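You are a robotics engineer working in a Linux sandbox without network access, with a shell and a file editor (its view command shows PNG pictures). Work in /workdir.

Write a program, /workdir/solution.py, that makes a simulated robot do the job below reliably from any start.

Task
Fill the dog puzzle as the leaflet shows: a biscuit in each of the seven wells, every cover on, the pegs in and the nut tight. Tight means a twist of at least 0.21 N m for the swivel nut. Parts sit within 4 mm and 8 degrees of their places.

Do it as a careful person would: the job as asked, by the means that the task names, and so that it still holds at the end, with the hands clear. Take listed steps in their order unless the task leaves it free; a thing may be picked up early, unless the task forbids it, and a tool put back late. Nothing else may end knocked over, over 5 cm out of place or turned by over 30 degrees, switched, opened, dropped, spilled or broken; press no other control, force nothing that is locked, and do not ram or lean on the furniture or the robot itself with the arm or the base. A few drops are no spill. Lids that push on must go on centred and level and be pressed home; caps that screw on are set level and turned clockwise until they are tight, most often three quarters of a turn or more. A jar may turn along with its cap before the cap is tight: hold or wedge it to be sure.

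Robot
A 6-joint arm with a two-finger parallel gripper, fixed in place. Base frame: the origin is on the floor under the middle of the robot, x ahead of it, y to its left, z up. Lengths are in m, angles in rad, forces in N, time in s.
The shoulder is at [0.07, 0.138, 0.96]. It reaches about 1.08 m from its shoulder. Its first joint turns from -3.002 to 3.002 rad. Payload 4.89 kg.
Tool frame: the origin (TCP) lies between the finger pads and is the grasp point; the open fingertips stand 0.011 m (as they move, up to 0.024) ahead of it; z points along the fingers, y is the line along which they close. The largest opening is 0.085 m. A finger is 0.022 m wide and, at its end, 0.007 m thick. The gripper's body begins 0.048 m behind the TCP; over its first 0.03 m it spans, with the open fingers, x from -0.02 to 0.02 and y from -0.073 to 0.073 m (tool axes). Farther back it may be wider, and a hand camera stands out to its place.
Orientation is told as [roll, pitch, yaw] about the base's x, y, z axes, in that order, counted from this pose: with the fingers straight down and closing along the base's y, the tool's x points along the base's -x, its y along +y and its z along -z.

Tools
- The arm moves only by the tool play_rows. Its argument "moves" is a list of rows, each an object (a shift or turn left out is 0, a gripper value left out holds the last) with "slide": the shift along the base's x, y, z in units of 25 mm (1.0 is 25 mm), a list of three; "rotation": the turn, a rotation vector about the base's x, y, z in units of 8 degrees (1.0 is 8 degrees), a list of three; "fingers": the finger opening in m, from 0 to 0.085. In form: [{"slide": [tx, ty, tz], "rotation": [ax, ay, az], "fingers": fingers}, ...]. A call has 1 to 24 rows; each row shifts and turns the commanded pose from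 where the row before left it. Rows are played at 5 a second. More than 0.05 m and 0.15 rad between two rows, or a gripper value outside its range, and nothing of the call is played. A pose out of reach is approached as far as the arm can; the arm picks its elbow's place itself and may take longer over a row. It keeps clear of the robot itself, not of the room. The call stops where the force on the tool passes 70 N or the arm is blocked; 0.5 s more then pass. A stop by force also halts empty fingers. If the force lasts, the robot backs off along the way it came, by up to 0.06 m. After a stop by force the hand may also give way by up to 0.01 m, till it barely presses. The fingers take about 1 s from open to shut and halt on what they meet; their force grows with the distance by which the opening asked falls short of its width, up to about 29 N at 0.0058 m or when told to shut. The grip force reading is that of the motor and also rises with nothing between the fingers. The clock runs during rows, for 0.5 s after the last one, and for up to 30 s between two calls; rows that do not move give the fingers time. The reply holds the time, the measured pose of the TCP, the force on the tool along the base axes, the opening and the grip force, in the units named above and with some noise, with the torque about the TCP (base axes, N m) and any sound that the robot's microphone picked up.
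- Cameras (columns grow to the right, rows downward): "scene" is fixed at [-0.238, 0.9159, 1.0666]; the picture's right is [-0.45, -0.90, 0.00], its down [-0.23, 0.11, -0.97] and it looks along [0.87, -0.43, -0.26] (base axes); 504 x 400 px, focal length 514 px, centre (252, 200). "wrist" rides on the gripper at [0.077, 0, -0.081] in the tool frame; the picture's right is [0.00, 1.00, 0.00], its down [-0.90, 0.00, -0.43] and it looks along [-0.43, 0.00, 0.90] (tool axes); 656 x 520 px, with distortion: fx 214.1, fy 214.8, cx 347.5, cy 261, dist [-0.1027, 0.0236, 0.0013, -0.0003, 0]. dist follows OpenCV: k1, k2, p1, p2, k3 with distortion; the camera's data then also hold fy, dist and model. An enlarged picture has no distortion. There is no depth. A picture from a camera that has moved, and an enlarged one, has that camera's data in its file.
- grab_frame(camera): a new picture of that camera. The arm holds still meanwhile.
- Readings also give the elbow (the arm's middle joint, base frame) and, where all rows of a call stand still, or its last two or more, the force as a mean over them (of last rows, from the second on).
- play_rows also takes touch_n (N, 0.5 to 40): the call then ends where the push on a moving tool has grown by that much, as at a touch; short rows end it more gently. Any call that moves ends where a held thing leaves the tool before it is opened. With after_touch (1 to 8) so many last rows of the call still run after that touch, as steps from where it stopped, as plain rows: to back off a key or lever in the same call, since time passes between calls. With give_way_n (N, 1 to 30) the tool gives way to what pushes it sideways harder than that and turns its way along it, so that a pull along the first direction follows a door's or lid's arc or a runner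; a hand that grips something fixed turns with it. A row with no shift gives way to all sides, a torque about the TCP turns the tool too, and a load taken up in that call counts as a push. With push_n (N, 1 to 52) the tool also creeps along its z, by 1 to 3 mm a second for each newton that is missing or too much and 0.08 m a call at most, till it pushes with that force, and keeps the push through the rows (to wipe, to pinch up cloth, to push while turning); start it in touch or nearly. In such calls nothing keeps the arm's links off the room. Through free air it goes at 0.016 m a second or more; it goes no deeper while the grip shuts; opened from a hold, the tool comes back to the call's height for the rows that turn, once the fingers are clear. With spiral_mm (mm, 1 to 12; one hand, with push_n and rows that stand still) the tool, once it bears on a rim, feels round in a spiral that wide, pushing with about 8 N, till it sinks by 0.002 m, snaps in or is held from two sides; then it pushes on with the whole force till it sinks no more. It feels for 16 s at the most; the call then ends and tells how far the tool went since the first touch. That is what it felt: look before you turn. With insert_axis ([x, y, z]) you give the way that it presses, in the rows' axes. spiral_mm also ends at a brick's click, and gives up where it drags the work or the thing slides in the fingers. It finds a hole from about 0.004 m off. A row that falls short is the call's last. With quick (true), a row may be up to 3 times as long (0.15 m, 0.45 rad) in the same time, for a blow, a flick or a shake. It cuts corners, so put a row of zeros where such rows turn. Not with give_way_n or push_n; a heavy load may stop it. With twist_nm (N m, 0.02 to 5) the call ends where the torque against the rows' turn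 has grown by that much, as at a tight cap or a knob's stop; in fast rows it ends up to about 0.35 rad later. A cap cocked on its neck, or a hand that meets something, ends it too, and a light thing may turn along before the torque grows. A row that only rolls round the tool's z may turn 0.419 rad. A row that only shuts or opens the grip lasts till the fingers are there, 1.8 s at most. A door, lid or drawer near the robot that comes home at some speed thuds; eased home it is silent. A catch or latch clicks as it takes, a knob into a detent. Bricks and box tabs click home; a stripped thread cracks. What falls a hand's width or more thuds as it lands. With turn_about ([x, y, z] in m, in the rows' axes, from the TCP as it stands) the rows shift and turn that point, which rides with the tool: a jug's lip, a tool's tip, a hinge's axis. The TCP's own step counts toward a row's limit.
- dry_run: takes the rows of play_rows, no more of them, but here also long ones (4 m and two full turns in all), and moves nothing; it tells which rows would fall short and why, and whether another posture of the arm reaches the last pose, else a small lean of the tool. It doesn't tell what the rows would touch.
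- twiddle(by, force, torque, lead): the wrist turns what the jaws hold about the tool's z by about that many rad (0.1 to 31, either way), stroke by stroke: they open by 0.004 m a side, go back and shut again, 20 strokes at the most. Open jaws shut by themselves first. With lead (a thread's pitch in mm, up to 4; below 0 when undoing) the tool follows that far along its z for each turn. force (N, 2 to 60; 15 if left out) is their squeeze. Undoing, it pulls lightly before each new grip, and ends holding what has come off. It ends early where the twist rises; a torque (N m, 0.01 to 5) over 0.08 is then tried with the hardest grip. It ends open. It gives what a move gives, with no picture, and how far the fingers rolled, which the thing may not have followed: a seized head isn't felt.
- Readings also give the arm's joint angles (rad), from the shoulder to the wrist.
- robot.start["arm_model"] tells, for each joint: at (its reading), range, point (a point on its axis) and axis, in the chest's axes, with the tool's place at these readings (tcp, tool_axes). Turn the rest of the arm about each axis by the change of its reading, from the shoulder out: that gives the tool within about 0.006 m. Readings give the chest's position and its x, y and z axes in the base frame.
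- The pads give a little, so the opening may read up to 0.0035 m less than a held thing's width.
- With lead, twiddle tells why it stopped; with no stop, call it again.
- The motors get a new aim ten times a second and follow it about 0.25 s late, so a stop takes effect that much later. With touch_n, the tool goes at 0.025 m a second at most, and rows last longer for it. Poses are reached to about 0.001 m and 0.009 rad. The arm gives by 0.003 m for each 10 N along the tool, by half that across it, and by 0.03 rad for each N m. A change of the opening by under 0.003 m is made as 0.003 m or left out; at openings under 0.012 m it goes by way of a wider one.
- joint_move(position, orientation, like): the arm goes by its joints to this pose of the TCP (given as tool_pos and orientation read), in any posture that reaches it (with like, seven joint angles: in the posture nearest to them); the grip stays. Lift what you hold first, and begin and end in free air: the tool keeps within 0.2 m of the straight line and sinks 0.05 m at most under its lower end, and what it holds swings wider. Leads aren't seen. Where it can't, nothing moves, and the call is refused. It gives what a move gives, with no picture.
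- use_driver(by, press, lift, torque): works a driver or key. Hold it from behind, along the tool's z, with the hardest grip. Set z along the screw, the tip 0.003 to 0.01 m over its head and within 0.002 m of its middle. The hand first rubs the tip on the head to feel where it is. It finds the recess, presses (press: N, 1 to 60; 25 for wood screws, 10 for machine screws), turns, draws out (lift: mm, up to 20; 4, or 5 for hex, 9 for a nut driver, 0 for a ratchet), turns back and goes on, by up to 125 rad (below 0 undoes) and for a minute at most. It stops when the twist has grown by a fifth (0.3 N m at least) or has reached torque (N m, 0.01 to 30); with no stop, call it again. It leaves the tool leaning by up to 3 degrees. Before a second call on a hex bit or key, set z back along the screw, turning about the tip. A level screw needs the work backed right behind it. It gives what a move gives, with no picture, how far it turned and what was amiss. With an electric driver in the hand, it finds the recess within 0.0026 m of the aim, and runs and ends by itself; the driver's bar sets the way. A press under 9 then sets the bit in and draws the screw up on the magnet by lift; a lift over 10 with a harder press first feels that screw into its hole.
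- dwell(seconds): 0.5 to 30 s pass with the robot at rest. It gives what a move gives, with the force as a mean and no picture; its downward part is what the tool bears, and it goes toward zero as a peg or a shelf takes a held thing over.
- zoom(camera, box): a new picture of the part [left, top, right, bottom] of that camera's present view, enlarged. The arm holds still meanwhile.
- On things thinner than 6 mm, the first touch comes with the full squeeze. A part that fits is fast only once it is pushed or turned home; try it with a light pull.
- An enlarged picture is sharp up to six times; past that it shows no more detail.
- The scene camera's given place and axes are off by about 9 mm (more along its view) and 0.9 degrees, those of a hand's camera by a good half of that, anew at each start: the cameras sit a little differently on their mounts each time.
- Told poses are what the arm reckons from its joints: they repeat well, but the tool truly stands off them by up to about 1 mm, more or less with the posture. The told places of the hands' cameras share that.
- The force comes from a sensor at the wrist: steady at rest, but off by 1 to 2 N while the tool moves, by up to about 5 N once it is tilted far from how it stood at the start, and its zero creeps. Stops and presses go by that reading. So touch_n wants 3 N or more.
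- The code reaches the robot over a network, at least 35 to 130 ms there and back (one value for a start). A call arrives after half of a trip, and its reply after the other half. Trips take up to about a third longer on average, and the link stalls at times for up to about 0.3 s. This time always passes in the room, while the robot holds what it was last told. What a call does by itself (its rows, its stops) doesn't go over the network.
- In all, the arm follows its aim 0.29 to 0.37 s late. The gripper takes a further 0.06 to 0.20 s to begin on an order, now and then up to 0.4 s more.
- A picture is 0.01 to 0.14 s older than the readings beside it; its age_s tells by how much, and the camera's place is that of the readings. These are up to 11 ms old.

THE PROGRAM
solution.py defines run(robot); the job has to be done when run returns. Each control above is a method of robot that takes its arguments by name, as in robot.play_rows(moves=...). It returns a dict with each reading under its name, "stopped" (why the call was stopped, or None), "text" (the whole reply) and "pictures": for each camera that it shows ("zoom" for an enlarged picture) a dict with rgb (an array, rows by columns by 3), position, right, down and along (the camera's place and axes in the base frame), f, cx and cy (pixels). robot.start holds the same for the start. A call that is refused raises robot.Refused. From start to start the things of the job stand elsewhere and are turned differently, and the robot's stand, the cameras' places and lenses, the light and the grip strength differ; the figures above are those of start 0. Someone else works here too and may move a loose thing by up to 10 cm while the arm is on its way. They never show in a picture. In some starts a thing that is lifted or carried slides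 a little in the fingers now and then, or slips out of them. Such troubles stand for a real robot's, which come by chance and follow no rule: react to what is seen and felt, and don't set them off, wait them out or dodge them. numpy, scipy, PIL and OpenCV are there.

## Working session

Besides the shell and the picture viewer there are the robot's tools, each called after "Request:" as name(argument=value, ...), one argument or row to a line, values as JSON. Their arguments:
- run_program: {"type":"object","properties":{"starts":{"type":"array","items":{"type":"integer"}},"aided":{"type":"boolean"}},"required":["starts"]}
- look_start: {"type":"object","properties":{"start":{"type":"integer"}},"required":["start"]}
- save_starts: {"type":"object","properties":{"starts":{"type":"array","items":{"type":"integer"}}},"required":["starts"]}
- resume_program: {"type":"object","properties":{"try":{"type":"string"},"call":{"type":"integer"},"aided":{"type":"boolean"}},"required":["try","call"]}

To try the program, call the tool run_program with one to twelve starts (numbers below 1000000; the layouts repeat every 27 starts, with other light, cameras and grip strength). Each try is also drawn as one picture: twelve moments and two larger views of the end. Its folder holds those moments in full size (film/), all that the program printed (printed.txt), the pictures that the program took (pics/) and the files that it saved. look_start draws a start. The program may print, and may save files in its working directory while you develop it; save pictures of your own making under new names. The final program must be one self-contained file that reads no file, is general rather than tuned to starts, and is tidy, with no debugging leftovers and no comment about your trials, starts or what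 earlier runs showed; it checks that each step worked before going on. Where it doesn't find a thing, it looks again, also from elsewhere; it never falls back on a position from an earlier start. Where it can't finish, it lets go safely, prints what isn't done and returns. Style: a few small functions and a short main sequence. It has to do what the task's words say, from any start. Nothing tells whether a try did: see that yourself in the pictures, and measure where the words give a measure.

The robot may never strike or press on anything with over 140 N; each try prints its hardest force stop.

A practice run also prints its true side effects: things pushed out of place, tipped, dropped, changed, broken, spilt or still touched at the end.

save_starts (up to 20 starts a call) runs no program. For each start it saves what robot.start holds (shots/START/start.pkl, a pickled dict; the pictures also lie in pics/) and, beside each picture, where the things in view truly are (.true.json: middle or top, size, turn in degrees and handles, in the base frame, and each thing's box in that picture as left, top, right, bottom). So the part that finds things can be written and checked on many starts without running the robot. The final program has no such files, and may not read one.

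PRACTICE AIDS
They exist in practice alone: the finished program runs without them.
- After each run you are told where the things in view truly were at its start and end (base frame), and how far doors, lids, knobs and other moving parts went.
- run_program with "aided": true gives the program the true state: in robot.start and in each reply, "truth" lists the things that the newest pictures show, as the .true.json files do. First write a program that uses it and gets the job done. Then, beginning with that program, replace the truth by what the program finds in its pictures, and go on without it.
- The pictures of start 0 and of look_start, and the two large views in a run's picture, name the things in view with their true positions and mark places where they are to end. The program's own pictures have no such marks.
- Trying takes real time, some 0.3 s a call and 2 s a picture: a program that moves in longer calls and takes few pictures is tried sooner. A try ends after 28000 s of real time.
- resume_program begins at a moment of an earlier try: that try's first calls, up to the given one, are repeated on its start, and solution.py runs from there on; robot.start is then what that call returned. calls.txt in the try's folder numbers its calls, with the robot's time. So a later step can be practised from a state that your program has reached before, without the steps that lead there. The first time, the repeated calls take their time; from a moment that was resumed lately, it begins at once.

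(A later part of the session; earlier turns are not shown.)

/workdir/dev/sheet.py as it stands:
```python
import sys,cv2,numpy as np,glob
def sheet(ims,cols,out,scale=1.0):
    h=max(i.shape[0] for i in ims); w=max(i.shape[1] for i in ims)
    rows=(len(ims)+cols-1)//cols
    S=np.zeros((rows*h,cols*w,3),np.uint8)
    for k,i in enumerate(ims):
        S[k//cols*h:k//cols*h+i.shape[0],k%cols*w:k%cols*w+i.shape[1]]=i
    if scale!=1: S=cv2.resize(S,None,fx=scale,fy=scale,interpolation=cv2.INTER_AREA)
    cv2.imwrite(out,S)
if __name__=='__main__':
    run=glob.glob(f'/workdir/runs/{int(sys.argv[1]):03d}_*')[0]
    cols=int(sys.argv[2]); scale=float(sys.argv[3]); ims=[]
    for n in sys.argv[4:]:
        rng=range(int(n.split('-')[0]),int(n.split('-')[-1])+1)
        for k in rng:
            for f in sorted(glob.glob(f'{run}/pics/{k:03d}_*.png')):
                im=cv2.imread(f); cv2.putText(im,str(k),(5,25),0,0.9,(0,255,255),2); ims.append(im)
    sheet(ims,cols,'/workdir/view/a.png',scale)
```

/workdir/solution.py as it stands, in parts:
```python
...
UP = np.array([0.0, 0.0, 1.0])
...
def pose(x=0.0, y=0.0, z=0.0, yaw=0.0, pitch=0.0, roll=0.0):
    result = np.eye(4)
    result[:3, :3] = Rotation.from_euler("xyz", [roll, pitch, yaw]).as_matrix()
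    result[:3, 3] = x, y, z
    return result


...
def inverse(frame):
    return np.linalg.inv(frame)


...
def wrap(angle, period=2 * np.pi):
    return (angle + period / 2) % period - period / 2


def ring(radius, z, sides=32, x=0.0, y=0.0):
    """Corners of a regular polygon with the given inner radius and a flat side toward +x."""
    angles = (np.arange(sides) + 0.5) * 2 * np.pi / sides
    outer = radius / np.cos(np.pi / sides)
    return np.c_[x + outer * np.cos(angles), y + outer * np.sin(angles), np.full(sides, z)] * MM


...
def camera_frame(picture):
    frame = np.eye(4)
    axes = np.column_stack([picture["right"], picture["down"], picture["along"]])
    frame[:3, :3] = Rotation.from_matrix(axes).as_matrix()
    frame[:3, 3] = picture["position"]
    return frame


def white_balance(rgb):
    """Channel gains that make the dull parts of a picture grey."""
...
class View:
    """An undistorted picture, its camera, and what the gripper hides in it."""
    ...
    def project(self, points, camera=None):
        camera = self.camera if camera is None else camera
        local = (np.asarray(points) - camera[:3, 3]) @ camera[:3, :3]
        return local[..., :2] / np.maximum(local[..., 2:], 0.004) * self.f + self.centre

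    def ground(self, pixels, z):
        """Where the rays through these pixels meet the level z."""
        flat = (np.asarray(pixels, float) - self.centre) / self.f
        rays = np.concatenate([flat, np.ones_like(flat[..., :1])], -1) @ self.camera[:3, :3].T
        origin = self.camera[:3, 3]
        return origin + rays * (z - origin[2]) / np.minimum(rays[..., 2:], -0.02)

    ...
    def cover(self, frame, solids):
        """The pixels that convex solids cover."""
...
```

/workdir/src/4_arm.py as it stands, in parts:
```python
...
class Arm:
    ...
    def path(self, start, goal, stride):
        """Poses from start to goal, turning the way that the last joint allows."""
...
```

Request:
run_program(
  starts=[0,1,4,6,8,15,17,18],
)

```text
start 0: the program ran to its end; ended at 15 s after 14 calls; force stops 0; side effects: none; picture: runs/008_start0/film.png
truly, at the start (base frame, m): dog puzzle board middle [0.581, 0.588, 0.765], turned 48.0 degrees; dog biscuit middle [0.291, 0.841, 0.749], turned -27.0 degrees; dog biscuit middle [0.329, 0.801, 0.749], turned -7.0 degrees; dog biscuit middle [0.366, 0.762, 0.749], turned 13.0 degrees; dog biscuit middle [0.403, 0.723, 0.749], turned 33.0 degrees; dog biscuit middle [0.348, 0.857, 0.749], turned 53.0 degrees; dog biscuit middle [0.386, 0.818, 0.749], turned 73.0 degrees; dog biscuit middle [0.423, 0.779, 0.749], turned 93.0 degrees; puzzle slider middle [0.745, 0.469, 0.755], turned -137.0 degrees; puzzle slider middle [0.99, 0.156, 0.755], turned -25.0 degrees; swivel bone middle [0.305, 0.629, 0.745], turned 109.0 degrees; locking peg middle [0.803, 0.524, 0.762], turned 96.0 degrees; locking peg middle [0.652, 0.453, 0.762], turned 55.0 degrees; locking peg middle [0.744, 0.355,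 0.762], turned 10.0 degrees; round lid middle [0.81, 0.312, 0.757], turned -124.0 degrees; square lid middle [0.786, 0.234, 0.757], turned 62.0 degrees
truly, at the end (base frame, m): dog puzzle board middle [0.581, 0.588, 0.765], turned 48.0 degrees; dog biscuit middle [0.291, 0.841, 0.749], turned -27.0 degrees; dog biscuit middle [0.329, 0.801, 0.749], turned -7.0 degrees; dog biscuit middle [0.366, 0.762, 0.749], turned 13.0 degrees; dog biscuit middle [0.403, 0.723, 0.749], turned 33.0 degrees; dog biscuit middle [0.348, 0.857, 0.749], turned 53.0 degrees; dog biscuit middle [0.386, 0.818, 0.749], turned 73.0 degrees; dog biscuit middle [0.423, 0.779, 0.749], turned 93.0 degrees; puzzle slider middle [0.745, 0.469, 0.755], turned -137.0 degrees; puzzle slider middle [0.99, 0.156, 0.755], turned -25.0 degrees; swivel bone middle [0.305, 0.629, 0.745], turned 109.0 degrees; locking peg middle [0.803, 0.524, 0.762], turned 96.0 degrees; locking peg middle [0.652, 0.453, 0.762], turned 55.0 degrees; locking peg middle [0.744, 0.355, 0.762], turned 10.0 degrees; round lid middle [0.81, 0.312, 0.757], turned -124.0 degrees; square lid middle [0.786, 0.234, 0.757], turned 62.0 degrees
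rough [0.59370631 0.57627738 0.764     ] 0.8139614316159023
board [0.57989431 0.58409603 0.77124925] 47.44539443390753
[0.52367282 0.5390913  0.91835816] None
[0.58929755 0.57802979 0.934657  ] None
[0.60433617 0.60319563 0.93207559] None
[0.57659032 0.59478732 0.934657  ] None
cal [1.80298603 2.85221101 6.4036727 ] [3.0491888  1.97737221 0.87431719] [0.58087883 0.58805789 0.76561463] 47.41493336039718 0.8337057972919679

start 1: the program ran to its end; ended at 14 s after 14 calls; force stops 0; side effects: none; picture: runs/008_start1/film.png
truly, at the start (base frame, m): dog puzzle board middle [0.599, 0.511, 0.765], turned -41.0 degrees; dog biscuit middle [0.329, 0.849, 0.749], turned -25.0 degrees; dog biscuit middle [0.367, 0.81, 0.749], turned -5.0 degrees; dog biscuit middle [0.405, 0.772, 0.749], turned 15.0 degrees; dog biscuit middle [0.443, 0.733, 0.749], turned 35.0 degrees; dog biscuit middle [0.386, 0.867, 0.749], turned 55.0 degrees; dog biscuit middle [0.424, 0.828, 0.749], turned 75.0 degrees; dog biscuit middle [0.462, 0.79, 0.749], turned 95.0 degrees; puzzle slider middle [0.999, 0.384, 0.755], turned -138.0 degrees; puzzle slider middle [0.932, 0.222, 0.755], turned 34.0 degrees; swivel bone middle [0.351, 0.614, 0.745], turned 50.0 degrees; locking peg middle [0.825, 0.361, 0.762], turned 127.0 degrees; locking peg middle [0.74, 0.162, 0.762], turned 139.0 degrees; locking peg middle [0.846, 0.054, 0.762], turned 166.0 degrees; round lid middle [0.801, 0.553, 0.757], turned 62.0 degrees; square lid middle [0.727, 0.633, 0.757], turned 115.0 degrees
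truly, at the end (base frame, m): dog puzzle board middle [0.599, 0.511, 0.765], turned -41.0 degrees; dog biscuit middle [0.329, 0.849, 0.749], turned -25.0 degrees; dog biscuit middle [0.367, 0.81, 0.749], turned -5.0 degrees; dog biscuit middle [0.405, 0.772, 0.749], turned 15.0 degrees; dog biscuit middle [0.443, 0.733, 0.749], turned 35.0 degrees; dog biscuit middle [0.386, 0.867, 0.749], turned 55.0 degrees; dog biscuit middle [0.424, 0.828, 0.749], turned 75.0 degrees; dog biscuit middle [0.462, 0.79, 0.749], turned 95.0 degrees; puzzle slider middle [0.999, 0.384, 0.755], turned -138.0 degrees; puzzle slider middle [0.932, 0.222, 0.755], turned 34.0 degrees; swivel bone middle [0.351, 0.614, 0.745], turned 50.0 degrees; locking peg middle [0.825, 0.361, 0.762], turned 127.0 degrees; locking peg middle [0.74, 0.162, 0.762], turned 139.0 degrees; locking peg middle [0.846, 0.054, 0.762], turned 166.0 degrees; round lid middle [0.801, 0.553, 0.757], turned 62.0 degrees; square lid middle [0.727, 0.633, 0.757], turned 115.0 degrees
rough [0.60972404 0.50832283 0.764     ] 2.4199375837785277
board [0.59855918 0.50962862 0.76227687] -41.00024429416789
[0.53766215 0.47090519 0.9090519 ] None
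[0.60768055 0.50363342 0.92546915] None
[0.62392262 0.52693921 0.92292525] None
[0.59542544 0.52008432 0.92546915] None
cal [-0.34441071 -1.671971   -5.33305838] [-10.15923036   2.05147732   4.20136365] [0.59901222 0.51072485 0.76702672] -41.213880888887836 0.8532511978097194

start 4: the program ran to its end; ended at 13 s after 14 calls; force stops 0; side effects: none; picture: runs/008_start4/film.png
truly, at the start (base frame, m): dog puzzle board middle [0.54, 0.455, 0.765], turned -126.0 degrees; dog biscuit middle [0.292, 0.804, 0.749], turned -27.0 degrees; dog biscuit middle [0.329, 0.765, 0.749], turned -7.0 degrees; dog biscuit middle [0.367, 0.725, 0.749], turned 13.0 degrees; dog biscuit middle [0.404, 0.686, 0.749], turned 33.0 degrees; dog biscuit middle [0.349, 0.821, 0.749], turned 53.0 degrees; dog biscuit middle [0.387, 0.782, 0.749], turned 73.0 degrees; dog biscuit middle [0.424, 0.742, 0.749], turned 93.0 degrees; puzzle slider middle [0.757, 0.239, 0.755], turned -55.0 degrees; puzzle slider middle [0.64, 0.206, 0.755], turned 35.0 degrees; swivel bone middle [0.213, 0.623, 0.745], turned 151.0 degrees; locking peg middle [0.583, 0.263, 0.762], turned 180.0 degrees; locking peg middle [0.856, 0.146, 0.762], turned -89.0 degrees; locking peg middle [0.927, 0.196, 0.762], turned 7.0 degrees; round lid middle [0.811, 0.412, 0.757], turned -93.0 degrees; square lid middle [0.771, 0.142, 0.757], turned 153.0 degrees
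truly, at the end (base frame, m): dog puzzle board middle [0.54, 0.455, 0.765], turned -126.0 degrees; dog biscuit middle [0.292, 0.804, 0.749], turned -27.0 degrees; dog biscuit middle [0.329, 0.765, 0.749], turned -7.0 degrees; dog biscuit middle [0.367, 0.725, 0.749], turned 13.0 degrees; dog biscuit middle [0.404, 0.686, 0.749], turned 33.0 degrees; dog biscuit middle [0.349, 0.821, 0.749], turned 53.0 degrees; dog biscuit middle [0.387, 0.782, 0.749], turned 73.0 degrees; dog biscuit middle [0.424, 0.742, 0.749], turned 93.0 degrees; puzzle slider middle [0.757, 0.239, 0.755], turned -55.0 degrees; puzzle slider middle [0.64, 0.206, 0.755], turned 35.0 degrees; swivel bone middle [0.213, 0.623, 0.745], turned 151.0 degrees; locking peg middle [0.583, 0.263, 0.762], turned 180.0 degrees; locking peg middle [0.856, 0.146, 0.762], turned -89.0 degrees; locking peg middle [0.927, 0.196, 0.762], turned 7.0 degrees; round lid middle [0.811, 0.412, 0.757], turned -93.0 degrees; square lid middle [0.771, 0.142, 0.757], turned 153.0 degrees
rough [0.53836757 0.48900542 0.764     ] 0.9420000915564049
board [0.53911112 0.45517109 0.77620825] -126.29670419552717
[0.4785804  0.41701307 0.92350402] None
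[0.54799037 0.44756436 0.93954637] None
[0.56613405 0.47136624 0.93690524] None
[0.53719873 0.46670565 0.93954637] None
cal [-2.92180576 -1.58727459  8.68174583] [1.63430317 8.03261741 2.01818886] [0.53878925 0.45518412 0.76603096] -126.34840364840665 0.8030793116832708

start 6: the program ran to its end; ended at 16 s after 14 calls; force stops 0; side effects: none; picture: runs/008_start6/film.png
truly, at the start (base frame, m): dog puzzle board middle [0.595, 0.574, 0.765], turned -39.0 degrees; dog biscuit middle [0.338, 0.877, 0.749], turned -28.0 degrees; dog biscuit middle [0.373, 0.836, 0.749], turned -8.0 degrees; dog biscuit middle [0.409, 0.796, 0.749], turned 12.0 degrees; dog biscuit middle [0.445, 0.756, 0.749], turned 32.0 degrees; dog biscuit middle [0.395, 0.892, 0.749], turned 52.0 degrees; dog biscuit middle [0.431, 0.851, 0.749], turned 72.0 degrees; dog biscuit middle [0.467, 0.811, 0.749], turned 92.0 degrees; puzzle slider middle [0.538, 0.382, 0.755], turned -172.0 degrees; puzzle slider middle [0.785, 0.327, 0.755], turned -126.0 degrees; swivel bone middle [0.245, 0.728, 0.745], turned 156.0 degrees; locking peg middle [0.753, 0.629, 0.762], turned 166.0 degrees; locking peg middle [0.682, 0.254, 0.762], turned 18.0 degrees; locking peg middle [0.887, 0.502, 0.762], turned -170.0 degrees; round lid middle [0.408, 0.518, 0.757], turned 154.0 degrees; square lid middle [0.691, 0.336, 0.757], turned 111.0 degrees
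truly, at the end (base frame, m): dog puzzle board middle [0.595, 0.574, 0.765], turned -39.0 degrees; dog biscuit middle [0.338, 0.877, 0.749], turned -28.0 degrees; dog biscuit middle [0.373, 0.836, 0.749], turned -8.0 degrees; dog biscuit middle [0.409, 0.796, 0.749], turned 12.0 degrees; dog biscuit middle [0.445, 0.756, 0.749], turned 32.0 degrees; dog biscuit middle [0.395, 0.892, 0.749], turned 52.0 degrees; dog biscuit middle [0.431, 0.851, 0.749], turned 72.0 degrees; dog biscuit middle [0.467, 0.811, 0.749], turned 92.0 degrees; puzzle slider middle [0.538, 0.382, 0.755], turned -172.0 degrees; puzzle slider middle [0.785, 0.327, 0.755], turned -126.0 degrees; swivel bone middle [0.245, 0.728, 0.745], turned 156.0 degrees; locking peg middle [0.753, 0.629, 0.762], turned 166.0 degrees; locking peg middle [0.682, 0.254, 0.762], turned 18.0 degrees; locking peg middle [0.887, 0.502, 0.762], turned -170.0 degrees; round lid middle [0.408, 0.518, 0.757], turned 154.0 degrees; square lid middle [0.691, 0.336, 0.757], turned 111.0 degrees
rough [0.64524317 0.5766167  0.764     ] 2.45788343483344
board [0.59418209 0.57052698 0.77352905] -39.35323573762696
[0.53557132 0.52657828 0.92007746] None
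[0.60253808 0.5653432  0.93707248] None
[0.61776593 0.58856238 0.93465532] None
[0.59111311 0.57986912 0.93707248] None
cal [2.88514968 2.48612864 7.65443073] [ 4.97361435 -2.77422474 -4.50757083] [0.59553954 0.57351003 0.76644778] -39.19655043258781 0.8521668691778048

start 8: the program ran to its end; ended at 15 s after 14 calls; force stops 0; side effects: none; picture: runs/008_start8/film.png
truly, at the start (base frame, m): dog puzzle board middle [0.607, 0.53, 0.765], turned -36.0 degrees; dog biscuit middle [0.313, 0.839, 0.749], turned -47.0 degrees; dog biscuit middle [0.334, 0.789, 0.749], turned -27.0 degrees; dog biscuit middle [0.355, 0.739, 0.749], turned -7.0 degrees; dog biscuit middle [0.376, 0.689, 0.749], turned 13.0 degrees; dog biscuit middle [0.372, 0.834, 0.749], turned 33.0 degrees; dog biscuit middle [0.393, 0.784, 0.749], turned 53.0 degrees; dog biscuit middle [0.414, 0.735, 0.749], turned 73.0 degrees; puzzle slider middle [0.888, 0.451, 0.755], turned -179.0 degrees; puzzle slider middle [1.016, 0.343, 0.755], turned -19.0 degrees; swivel bone middle [0.269, 0.612, 0.745], turned 142.0 degrees; locking peg middle [0.93, 0.366, 0.762], turned -65.0 degrees; locking peg middle [0.567, 0.295, 0.762], turned -6.0 degrees; locking peg middle [0.763, 0.358, 0.762], turned 31.0 degrees; round lid middle [0.677, 0.284, 0.757], turned 24.0 degrees; square lid middle [0.51, 0.347, 0.757], turned 105.0 degrees
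truly, at the end (base frame, m): dog puzzle board middle [0.607, 0.53, 0.765], turned -36.0 degrees; dog biscuit middle [0.313, 0.839, 0.749], turned -47.0 degrees; dog biscuit middle [0.334, 0.789, 0.749], turned -27.0 degrees; dog biscuit middle [0.355, 0.739, 0.749], turned -7.0 degrees; dog biscuit middle [0.376, 0.689, 0.749], turned 13.0 degrees; dog biscuit middle [0.372, 0.834, 0.749], turned 33.0 degrees; dog biscuit middle [0.393, 0.784, 0.749], turned 53.0 degrees; dog biscuit middle [0.414, 0.735, 0.749], turned 73.0 degrees; puzzle slider middle [0.888, 0.451, 0.755], turned -179.0 degrees; puzzle slider middle [1.016, 0.343, 0.755], turned -19.0 degrees; swivel bone middle [0.269, 0.612, 0.745], turned 142.0 degrees; locking peg middle [0.93, 0.366, 0.762], turned -65.0 degrees; locking peg middle [0.567, 0.295, 0.762], turned -6.0 degrees; locking peg middle [0.763, 0.358, 0.762], turned 31.0 degrees; round lid middle [0.677, 0.284, 0.757], turned 24.0 degrees; square lid middle [0.51, 0.347, 0.757], turned 105.0 degrees
rough [0.63200831 0.52871734 0.764     ] 2.5153311484978116
board [0.60859364 0.52745478 0.77097988] -36.66992463006648
[0.54922063 0.48745642 0.91820258] None
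[0.61777928 0.52034186 0.9342728 ] None
[0.63489825 0.54465512 0.93164027] None
[0.60612913 0.538808   0.9342728 ] None
cal [ 4.75869289 -1.37307412  3.8018321 ] [ 0.22862511 -0.34514475  4.16492012] [0.60553868 0.53127039 0.76618924] -36.90281431322049 0.7432304997979253

start 15: the program ran to its end; ended at 15 s after 14 calls; force stops 0; side effects: none; picture: runs/008_start15/film.png
truly, at the start (base frame, m): dog puzzle board middle [0.466, 0.588, 0.765], turned -33.0 degrees; dog biscuit middle [0.164, 0.919, 0.749], turned -37.0 degrees; dog biscuit middle [0.193, 0.873, 0.749], turned -17.0 degrees; dog biscuit middle [0.223, 0.828, 0.749], turned 3.0 degrees; dog biscuit middle [0.252, 0.782, 0.749], turned 23.0 degrees; dog biscuit middle [0.224, 0.924, 0.749], turned 43.0 degrees; dog biscuit middle [0.253, 0.879, 0.749], turned 63.0 degrees; dog biscuit middle [0.282, 0.833, 0.749], turned 83.0 degrees; puzzle slider middle [0.266, 0.523, 0.755], turned 51.0 degrees; puzzle slider middle [0.65, 0.214, 0.755], turned 167.0 degrees; swivel bone middle [0.117, 0.764, 0.745], turned -43.0 degrees; locking peg middle [0.786, 0.187, 0.762], turned -162.0 degrees; locking peg middle [0.499, 0.304, 0.762], turned 83.0 degrees; locking peg middle [0.662, 0.369, 0.762], turned 67.0 degrees; round lid middle [0.521, 0.22, 0.757], turned 84.0 degrees; square lid middle [0.766, 0.275, 0.757], turned 164.0 degrees
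truly, at the end (base frame, m): dog puzzle board middle [0.466, 0.588, 0.765], turned -33.0 degrees; dog biscuit middle [0.164, 0.919, 0.749], turned -37.0 degrees; dog biscuit middle [0.193, 0.873, 0.749], turned -17.0 degrees; dog biscuit middle [0.223, 0.828, 0.749], turned 3.0 degrees; dog biscuit middle [0.252, 0.782, 0.749], turned 23.0 degrees; dog biscuit middle [0.224, 0.924, 0.749], turned 43.0 degrees; dog biscuit middle [0.253, 0.879, 0.749], turned 63.0 degrees; dog biscuit middle [0.282, 0.833, 0.749], turned 83.0 degrees; puzzle slider middle [0.266, 0.523, 0.755], turned 51.0 degrees; puzzle slider middle [0.65, 0.214, 0.755], turned 167.0 degrees; swivel bone middle [0.117, 0.764, 0.745], turned -43.0 degrees; locking peg middle [0.786, 0.187, 0.762], turned -162.0 degrees; locking peg middle [0.499, 0.304, 0.762], turned 83.0 degrees; locking peg middle [0.662, 0.369, 0.762], turned 67.0 degrees; round lid middle [0.521, 0.22, 0.757], turned 84.0 degrees; square lid middle [0.766, 0.275, 0.757], turned 164.0 degrees
rough [0.4532308  0.56184614 0.764     ] 2.553589854401781
board [0.47646285 0.5885523  0.76750334] -32.32305218116459
[0.42393296 0.53773159 0.91390379] None
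[0.48534129 0.58416641 0.93083479] None
[0.49788344 0.60917414 0.92841053] None
[0.47248077 0.59761904 0.93083479] None
cal [ 5.94114573 -4.52000437 -2.65086489] [ 7.66875101 -0.77565099  7.65087268] [0.46702885 0.58740294 0.76753365] -32.75194791093424 0.8742802303262955

start 17: the program ran to its end; ended at 14 s after 14 calls; force stops 0; side effects: none; picture: runs/008_start17/film.png
truly, at the start (base frame, m): dog puzzle board middle [0.526, 0.565, 0.765], turned -45.0 degrees; dog biscuit middle [0.305, 0.901, 0.749], turned -26.0 degrees; dog biscuit middle [0.342, 0.862, 0.749], turned -6.0 degrees; dog biscuit middle [0.38, 0.823, 0.749], turned 14.0 degrees; dog biscuit middle [0.417, 0.784, 0.749], turned 34.0 degrees; dog biscuit middle [0.361, 0.918, 0.749], turned 54.0 degrees; dog biscuit middle [0.399, 0.88, 0.749], turned 74.0 degrees; dog biscuit middle [0.437, 0.841, 0.749], turned 94.0 degrees; puzzle slider middle [0.382, 0.489, 0.755], turned -86.0 degrees; puzzle slider middle [0.698, 0.348, 0.755], turned -23.0 degrees; swivel bone middle [0.269, 0.714, 0.745], turned -147.0 degrees; locking peg middle [0.664, 0.42, 0.762], turned 42.0 degrees; locking peg middle [0.789, 0.506, 0.762], turned -46.0 degrees; locking peg middle [0.625, 0.3, 0.762], turned 162.0 degrees; round lid middle [0.428, 0.417, 0.757], turned -157.0 degrees; square lid middle [0.92, 0.43, 0.757], turned 133.0 degrees
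truly, at the end (base frame, m): dog puzzle board middle [0.526, 0.565, 0.765], turned -45.0 degrees; dog biscuit middle [0.305, 0.901, 0.749], turned -26.0 degrees; dog biscuit middle [0.342, 0.862, 0.749], turned -6.0 degrees; dog biscuit middle [0.38, 0.823, 0.749], turned 14.0 degrees; dog biscuit middle [0.417, 0.784, 0.749], turned 34.0 degrees; dog biscuit middle [0.361, 0.918, 0.749], turned 54.0 degrees; dog biscuit middle [0.399, 0.88, 0.749], turned 74.0 degrees; dog biscuit middle [0.437, 0.841, 0.749], turned 94.0 degrees; puzzle slider middle [0.382, 0.489, 0.755], turned -86.0 degrees; puzzle slider middle [0.698, 0.348, 0.755], turned -23.0 degrees; swivel bone middle [0.269, 0.714, 0.745], turned -147.0 degrees; locking peg middle [0.664, 0.42, 0.762], turned 42.0 degrees; locking peg middle [0.789, 0.506, 0.762], turned -46.0 degrees; locking peg middle [0.625, 0.3, 0.762], turned 162.0 degrees; round lid middle [0.428, 0.417, 0.757], turned -157.0 degrees; square lid middle [0.92, 0.43, 0.757], turned 133.0 degrees
rough [0.47673368 0.57035029 0.764     ] 2.338014620748001
board [0.52444245 0.55874663 0.76920799] -44.45719577964046
[0.4685431  0.51322437 0.91579759] None
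[0.53412024 0.55377203 0.93220222] None
[0.54766244 0.57875881 0.92966319] None
[0.52022645 0.56877817 0.93220222] None
cal [1.94752864 5.33083747 2.52346552] [3.76721802 4.45862314 4.82294199] [0.52512306 0.56436517 0.7668645 ] -44.6916780913302 0.8858529819694868

start 18: the program ran to its end; ended at 13 s after 14 calls; force stops 0; side effects: none; picture: runs/008_start18/film.png
truly, at the start (base frame, m): dog puzzle board middle [0.618, 0.182, 0.765], turned 104.0 degrees; dog biscuit middle [0.683, 0.593, 0.749], turned -70.0 degrees; dog biscuit middle [0.683, 0.539, 0.749], turned -50.0 degrees; dog biscuit middle [0.683, 0.485, 0.749], turned -30.0 degrees; dog biscuit middle [0.683, 0.431, 0.749], turned -10.0 degrees; dog biscuit middle [0.736, 0.566, 0.749], turned 10.0 degrees; dog biscuit middle [0.736, 0.512, 0.749], turned 30.0 degrees; dog biscuit middle [0.736, 0.458, 0.749], turned 50.0 degrees; puzzle slider middle [0.57, -0.079, 0.755], turned 177.0 degrees; puzzle slider middle [0.485, -0.106, 0.755], turned 121.0 degrees; swivel bone middle [0.528, 0.583, 0.745], turned -135.0 degrees; locking peg middle [0.646, -0.106, 0.762], turned 37.0 degrees; locking peg middle [0.46, -0.234, 0.762], turned -72.0 degrees; locking peg middle [0.792, -0.07, 0.762], turned -59.0 degrees; round lid middle [0.686, -0.326, 0.757], turned -121.0 degrees; square lid middle [0.519, -0.24, 0.757], turned -10.0 degrees
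truly, at the end (base frame, m): dog puzzle board middle [0.618, 0.182, 0.765], turned 104.0 degrees; dog biscuit middle [0.683, 0.593, 0.749], turned -70.0 degrees; dog biscuit middle [0.683, 0.539, 0.749], turned -50.0 degrees; dog biscuit middle [0.683, 0.485, 0.749], turned -30.0 degrees; dog biscuit middle [0.683, 0.431, 0.749], turned -10.0 degrees; dog biscuit middle [0.736, 0.566, 0.749], turned 10.0 degrees; dog biscuit middle [0.736, 0.512, 0.749], turned 30.0 degrees; dog biscuit middle [0.736, 0.458, 0.749], turned 50.0 degrees; puzzle slider middle [0.57, -0.079, 0.755], turned 177.0 degrees; puzzle slider middle [0.485, -0.106, 0.755], turned 121.0 degrees; swivel bone middle [0.528, 0.583, 0.745], turned -135.0 degrees; locking peg middle [0.646, -0.106, 0.762], turned 37.0 degrees; locking peg middle [0.46, -0.234, 0.762], turned -72.0 degrees; locking peg middle [0.792, -0.07, 0.762], turned -59.0 degrees; round lid middle [0.686, -0.326, 0.757], turned -121.0 degrees; square lid middle [0.519, -0.24, 0.757], turned -10.0 degrees
rough [0.63712126 0.1351949  0.764     ] 1.8000282505186034
board [0.62002158 0.18002213 0.76979442] 103.35326346583454
[0.54881465 0.17402838 0.91696185] None
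[0.62471931 0.16930602 0.93297439] None
[0.65143238 0.18237692 0.93033233] None
[0.62331109 0.19125079 0.93297439] None
cal [1.57202864 1.00627567 1.48289111] [12.73020591  2.44873377  2.67370064] [0.61695235 0.18285795 0.767289  ] 103.25605546664013 0.789308176100629
```

```bash
cd /workdir; ls runs/008_start0/pics | head -30 | tr '\n' ' '; python3 - <<'E'
import sys; sys.path.insert(0,'dev')
import cv2,glob
from sheet import sheet
ims=[]
for s in (0,1,6,8,17,18):
    fs=sorted(glob.glob(f'runs/008_start{s}/pics/*zoom.png'))
    ims.append(cv2.imread(fs[1])[60:440])
sheet(ims,2,'view/a.png')
E
```

```text
000_scene.json 000_scene.png 000_wrist.json 000_wrist.png 002_zoom.json 002_zoom.png 003_zoom.json 003_zoom.png 004_zoom.json 004_zoom.png 005_zoom.json 005_zoom.png 006_zoom.json 006_zoom.png 009_zoom.json 009_zoom.png 011_zoom.json 011_zoom.png 014_zoom.json 014_zoom.png 016_zoom.json 016_zoom.png 
```

View /workdir/view/a.png

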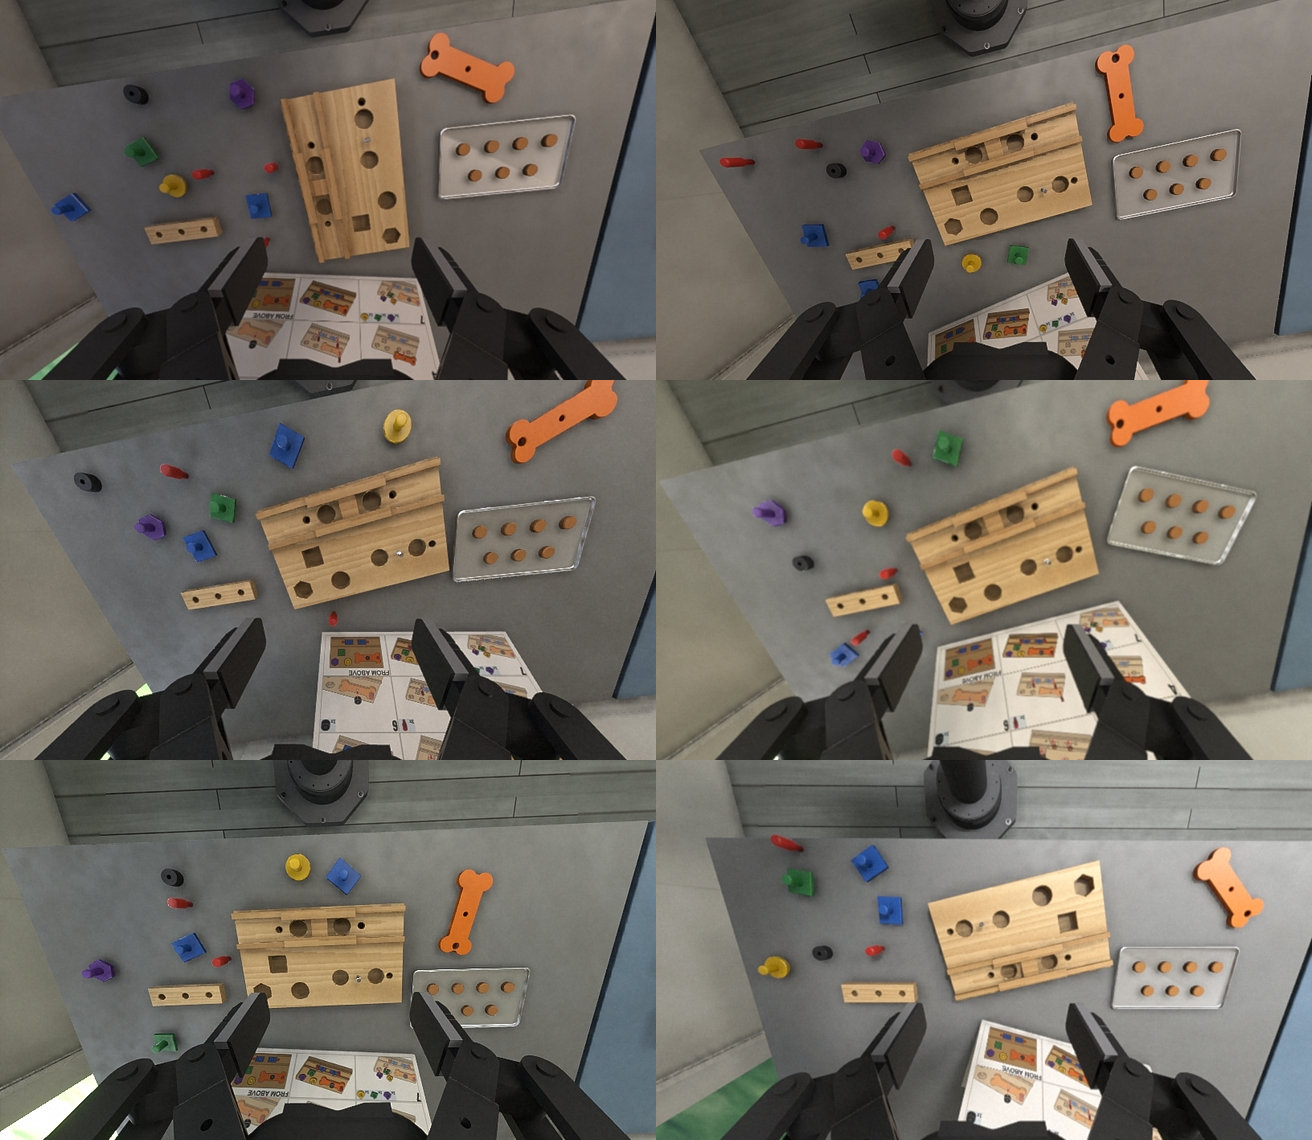

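```bash
cd /workdir; cat > dev/off.py <<'E'
import sys; sys.path.insert(0,'/workdir')
from solution import *
import solution as S
import pickle,json,glob
from sheet import sheet
def pic(f):
    p=json.load(open(f[:-4]+'.json')); p['rgb']=cv2.imread(f)[:,:,::-1].copy(); return p
def zooms(run): return sorted(glob.glob(f'/workdir/runs/{run}/pics/*zoom.png'))
def truth(s): return json.load(open(f'/workdir/shots/{s}/pics/000_scene.true.json'))['things']
E
cat > dev/t2.py <<'E'
from off import *
v=View(pic(zooms('003_start0')[0]),1)
a,b=v.ground(np.array([[118,389],[440,265]]),.742); print(a,b,np.linalg.norm(a-b))
u=(b-a)/np.linalg.norm(b-a); n=np.cross(UP,u)
r=least_squares(lambda x:v.project(b+n*x[0]+UP*x[1])-[323,10],[.1,.2]); print(r.x,r.fun)
names={'dog biscuit':(.755,6),'puzzle slider':(.747,20),'locking peg':(.775,5),'round lid':(.751,18),'square lid':(.751,18),'swivel bone':(.75,18),'dog puzzle board':(.766,90)}
for s in (0,1,4,6,8,15,17,18):
    fix,board,mount=pickle.load(open(f'/workdir/runs/008_start{s}/cal.pkl','rb')); z=zooms(f'008_start{s}')
    p=pic(z[1]); g=white_balance(pic(z[0])['rgb']); v=View(p,g,fix,camera_frame(p)@inverse(mount),.085)
    out=f'{s} {g.round(2)} '
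    for nme,(zz,rr) in names.items():
        m=np.zeros_like(v.hidden)
        for t in truth(s):
            if t['name']==nme: m|=v.cover(pose(*t['centre'][:2],zz),[ring(rr,0)])
        m&=~v.hidden
        if m.any(): out+='| %s %s %s '%(nme.split()[-1][:4],np.percentile(wrap(v.hue[m]-120,360)+120,[10,50,90]).round().astype(int),np.percentile(v.saturation[m],[10,50]).round(2))
    print(out)
E
cd dev; python3 t2.py
```

```text
[0.69793495 0.85076472 0.742     ] [0.95225825 0.49074487 0.742     ] 0.44078864018227804
[0.14573859 0.27175145] [-1.70530257e-13 -1.13686838e-13]
0 [0.94 1.01 1.06] | bisc [28 28 29] [0.51 0.59] | slid [220 221 222] [0.7  0.75] | peg [0 1 3] [0.65 0.7 ] | lid [44 45 46] [0.72 0.79] | lid [130 139 145] [0.5  0.54] | bone [21 22 22] [0.63 0.65] | boar [31 34 36] [0.38 0.42] 
1 [0.95 1.   1.06] | bisc [28 28 29] [0.53 0.58] | slid [220 221 221] [0.7  0.72] | peg [1 3 4] [0.67 0.73] | lid [45 45 46] [0.77 0.85] | lid [128 129 130] [0.48 0.52] | bone [22 22 23] [0.65 0.68] | boar [31 34 35] [0.37 0.41] 
4 [0.96 0.99 1.06] | bisc [28 29 29] [0.49 0.57] | slid [219 220 221] [0.67 0.71] | peg [2 3 4] [0.66 0.72] | lid [128 131 133] [0.49 0.54] | bone [22 22 23] [0.59 0.62] | boar [32 34 36] [0.37 0.41] 
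6 [0.97 1.   1.04] | bisc [27 28 28] [0.53 0.59] | slid [220 221 221] [0.66 0.7 ] | peg [-2  1  3] [0.57 0.64] | lid [42 43 45] [0.49 0.56] | lid [132 137 138] [0.49 0.52] | bone [21 21 22] [0.64 0.66] | boar [31 33 35] [0.38 0.42] 
8 [0.96 0.98 1.06] | bisc [27 27 28] [0.47 0.58] | slid [221 223 224] [0.48 0.56] | peg [0 2 3] [0.56 0.68] | lid [44 45 45] [0.65 0.78] | lid [129 132 134] [0.43 0.48] | bone [21 22 22] [0.64 0.67] | boar [31 33 35] [0.39 0.42] 
15 [1.03 0.99 0.99] | bisc [29 29 30] [0.51 0.56] | slid [219 222 225] [0.31 0.51] | peg [2 3 3] [0.66 0.71] | lid [44 45 45] [0.76 0.82] | lid [130 132 133] [0.49 0.54] | bone [24 25 25] [0.6  0.64] | boar [32 33 34] [0.37 0.4 ] 
17 [0.99 0.98 1.04] | bisc [27 28 28] [0.53 0.58] | slid [220 221 223] [0.55 0.66] | peg [-2  2  3] [0.56 0.67] | lid [44 45 46] [0.74 0.78] | bone [23 24 25] [0.75 0.79] | boar [32 34 35] [0.38 0.42] 
18 [1.   1.   1.01] | bisc [29 29 30] [0.48 0.55] | slid [219 219 220] [0.68 0.73] | peg [2 3 4] [0.61 0.7 ] | lid [43 44 45] [0.7  0.84] | lid [130 131 133] [0.48 0.53] | bone [25 26 27] [0.48 0.54] | boar [32 34 35] [0.32 0.37] 
```

```bash
cd /workdir; ls; cat build.sh; wc -l src/*; cat src/1_geometry.py src/2_shapes.py
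```

```text
build.sh
dev
pics
runs
shots
solution.py
src
start0
view
#!/bin/bash
# ./build.sh [extra dev tail ...]
cd /workdir; cat src/[0-9]_*.py "$@" > solution.py; python3 -c "import ast;ast.parse(open('solution.py').read())"
   94 src/1_geometry.py
   93 src/2_shapes.py
  224 src/3_vision.py
  116 src/4_arm.py
   24 src/5_job.py
  551 total
"""Fill the dog puzzle in the leaflet's order: biscuits, sliders, bone, pegs, nut, lids.

The hand camera is calibrated on the board. Every part is found by its colour and measured by
fitting its outline, on the table, in the hand and in its place; the last step in is by feel.

Poses are 4 x 4 matrices. The "hand" frame is the tool frame with z pointing up the fingers and
the camera on its -x side. A part's frame lies in the middle of its foot, the board's in the
middle of its top. Shapes are given in mm, all else in m.
"""
from dataclasses import dataclass, field

import cv2
import numpy as np
from scipy.ndimage import map_coordinates
from scipy.optimize import least_squares
from scipy.spatial.transform import Rotation

MM = 0.001
DEG = np.pi / 180
CELL = 4 * MM        # of maps of the table
UP = np.array([0.0, 0.0, 1.0])


class Setback(Exception):
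    """A step did not work out; it may be tried again."""


# ---------------------------------------------------------------- geometry

def pose(x=0.0, y=0.0, z=0.0, yaw=0.0, pitch=0.0, roll=0.0):
    result = np.eye(4)
    result[:3, :3] = Rotation.from_euler("xyz", [roll, pitch, yaw]).as_matrix()
    result[:3, 3] = x, y, z
    return result


def nudged(frame, step):
    """The frame shifted by step[:3] and turned by step[3:6], both in its own axes."""
    change = np.eye(4)
    change[:3, :3] = cv2.Rodrigues(np.asarray(step[3:6], float))[0]
    change[:3, 3] = step[:3]
    return frame @ change


def raised(frame, height):
    return pose(z=height) @ frame


def inverse(frame):
    return np.linalg.inv(frame)


def carry(frame, points):
    return np.asarray(points) @ frame[:3, :3].T + frame[:3, 3]


def yaw_of(frame):
    return np.arctan2(-frame[0, 1], frame[1, 1])


def tilt_of(frame):
    return np.arccos(np.clip(frame[2, 2], -1, 1))


def apart(one, other):
    """Horizontal distance between two frames."""
    return np.linalg.norm(one[:2, 3] - other[:2, 3])


def wrap(angle, period=2 * np.pi):
    return (angle + period / 2) % period - period / 2


def ring(radius, z, sides=32, x=0.0, y=0.0):
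    """Corners of a regular polygon with the given inner radius and a flat side toward +x."""
    angles = (np.arange(sides) + 0.5) * 2 * np.pi / sides
    outer = radius / np.cos(np.pi / sides)
    return np.c_[x + outer * np.cos(angles), y + outer * np.sin(angles), np.full(sides, z)] * MM


def turned(*profile, **where):
    """A convex solid from (radius, z) pairs."""
    return np.vstack([ring(radius, z, **where) for radius, z in profile])


def block(xs, ys, zs):
    return np.array([[x, y, z] for x in xs for y in ys for z in zs]) * MM


def grid(xs, ys, z, step=4.0):
    """Points that cover a level rectangle."""
    lines = [np.linspace(a, b, int((b - a) / step) + 2) for a, b in (xs, ys)]
    return block(*lines, [z])


# ---------------------------------------------------------------- the things of the job

@dataclass(eq=False)
class Shape:
    """Convex solids, the rims of holes, and the weights of log RGB that bring the outline out."""
    solids: list
    contrast: tuple
    rims: list = field(default_factory=list)


@dataclass(eq=False, kw_only=True)
class Kind(Shape):
    """A kind of loose part and how it is gripped."""
    name: str
    colour: tuple       # hue, its spread, least saturation; None for black
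    period: float       # the turn after which it looks the same; 0 for a round one
    width: float        # where it is gripped
    tips: float         # height of the fingertips over its foot in the grip

    @property
    def height(self):
        return max(solid[:, 2].max() for solid in self.solids)

    @property
    def radius(self):
        return max(np.linalg.norm(solid[:, :2], axis=1).max() for solid in self.solids)


def knob(foot, top):
    return [turned((8, foot), (8, top - 5)),
            turned((8, top - 6.5), (8.9, top - 4.5), (8.9, top - 2), (8.4, top - 0.6), (7, top))]


def lid(name, colour, contrast, sides, plug, flange):
    solids = [turned((plug - 0.7, 0), (plug, 5.3), sides=sides),
              turned((flange, 5.3), (flange, 10.2), (flange - 0.8, 11), sides=sides)] + knob(11, 34)
    period = 2 * np.pi / sides if sides <= 6 else 0.0
    return Kind(solids, contrast, name=name, colour=colour, period=period, width=18 * MM, tips=16 * MM)


BISCUIT = Kind([turned((10.5, 0), (11.7, 1.5), (11.7, 9.5), (10.5, 11))], (1, -0.6, -0.4),
               name="biscuit", colour=(26, 12, 0.45), period=0.0, width=24 * MM, tips=3.5 * MM)
SLIDER = Kind([np.vstack([block((-26, 26), (-22, 22), (0, 6.2)), block((-25.2, 25.2), (-21.2, 21.2), [7])])]
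              + knob(7, 30), (-1, 0, 1),
              name="slider", colour=(220, 18, 0.4), period=np.pi, width=18 * MM, tips=15 * MM)
BONE = Kind([block((-73.5, 73.5), (-20, 20), (0, 9.7))]
            + [turned((16.9, 0), (16.9, 9.7), x=x, y=y) for x in (-63, 63) for y in (-16, 16)],
            (1, -0.6, -0.4), [ring(4.5, 9.2), ring(6.4, 9.2, x=-64)],
            name="bone", colour=(22, 12, 0.35), period=2 * np.pi, width=40 * MM, tips=3 * MM)
PEG = Kind([turned((4.3, 0), (5.9, 1.8), (5.9, 18)),
            turned((8.2, 17.6), (9, 18.4), (9, 41), (8, 43.1), (5.8, 44))], (1, -1, 0),
           name="peg", colour=(1, 11, 0.45), period=0.0, width=18 * MM, tips=25 * MM)
NUT = Kind([turned((14.75, 0), (14.75, 15))], (-1 / 3, -1 / 3, -1 / 3),
           name="nut", colour=None, period=0.0, width=30 * MM, tips=4 * MM)
ROUND_LID = lid("round lid", (50, 9, 0.55), (0.5, 0.5, -1), 32, 17.8, 22.5)
SQUARE_LID = lid("square lid", (132, 25, 0.3), (-0.7, 1, -0.3), 4, 17, 21.5)
HEX_LID = lid("hexagonal lid", (268, 22, 0.35), (0.3, -1, 0.7), 6, 17, 21.3)
KINDS = [BISCUIT, SLIDER, BONE, PEG, NUT, ROUND_LID, SQUARE_LID, HEX_LID]

WOOD = (33, 10, 0.2)
TABLE_GUESS = 0.74              # a usual table's height; the true one is measured on the board
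BOARD_THICKNESS = 24 * MM
TRACK_Y, STUD = -62, (-70, 40)
# x, y, inner radius and sides of the wells and the peg holes
LID_WELLS = {ROUND_LID: (50, 64, 18.5, 32), SQUARE_LID: (89, 6, 17.5, 4), HEX_LID: (128, 64, 17.5, 6)}
WELLS = [(x, y, 16.5, 32) for x, y in ((41.5, TRACK_Y), (-41.5, TRACK_Y), (-106, 40), (-34, 40))]
WELLS += LID_WELLS.values()
PEG_HOLES = [(x, y, 6.3, 32) for x, y in ((78.5, TRACK_Y), (-78.5, TRACK_Y), (-134, 40))]
RAILS = [((-160, 160), (TRACK_Y + y - 5, TRACK_Y + y + 5), (0, 8)) for y in (-27.8, 27.8)]
LIPS = [((-68.5, 68.5), (TRACK_Y + y - 8.1, TRACK_Y + y + 8.1), (8, 12)) for y in (-24.7, 24.7)]
STOP = ((-15.5, 15.5), (TRACK_Y - 23, TRACK_Y + 23), (0, 8))
FITTINGS = [block(*box) for box in RAILS + LIPS + [STOP]] + [turned((4, 0), (4, 26), x=STUD[0], y=STUD[1])]
BOARD = Shape([block((-160, 160), (-100, 100), (-24, -0.3))] + FITTINGS[:4], (1, 0, -1),
              [ring(radius, -0.6, sides, x, y) for x, y, radius, sides in WELLS + PEG_HOLES])


def fingertips(opening):
    """How far the fingertips stand ahead of the TCP."""
    return 0.0242 - 0.0132 * ((opening - 0.012) / 0.073) ** 2


def gripper_solids(opening):
    """The gripper as the hand camera sees it, in the hand frame."""
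    half, tip = opening / 2 / MM, -fingertips(opening) / MM
    solids = [block((-30, 30), (-40, 40), (48, 62))]
    for side in (-1, 1):
        solids += [block((-11.5, 11.5), side * (half + np.array([0, 8.5])), (tip - 0.5, tip + 38)),
                   block((-8, 8), side * (half + np.array([6, 13.5])), (tip + 1, tip + 38)),
                   np.vstack([block((-18, 18), side * (half + np.array([0, 20])), [tip + 37]),
                              block((-20, 20), side * np.array([half * 0.4, half * 0.7 + 48]), [52])])]
    return solids
```

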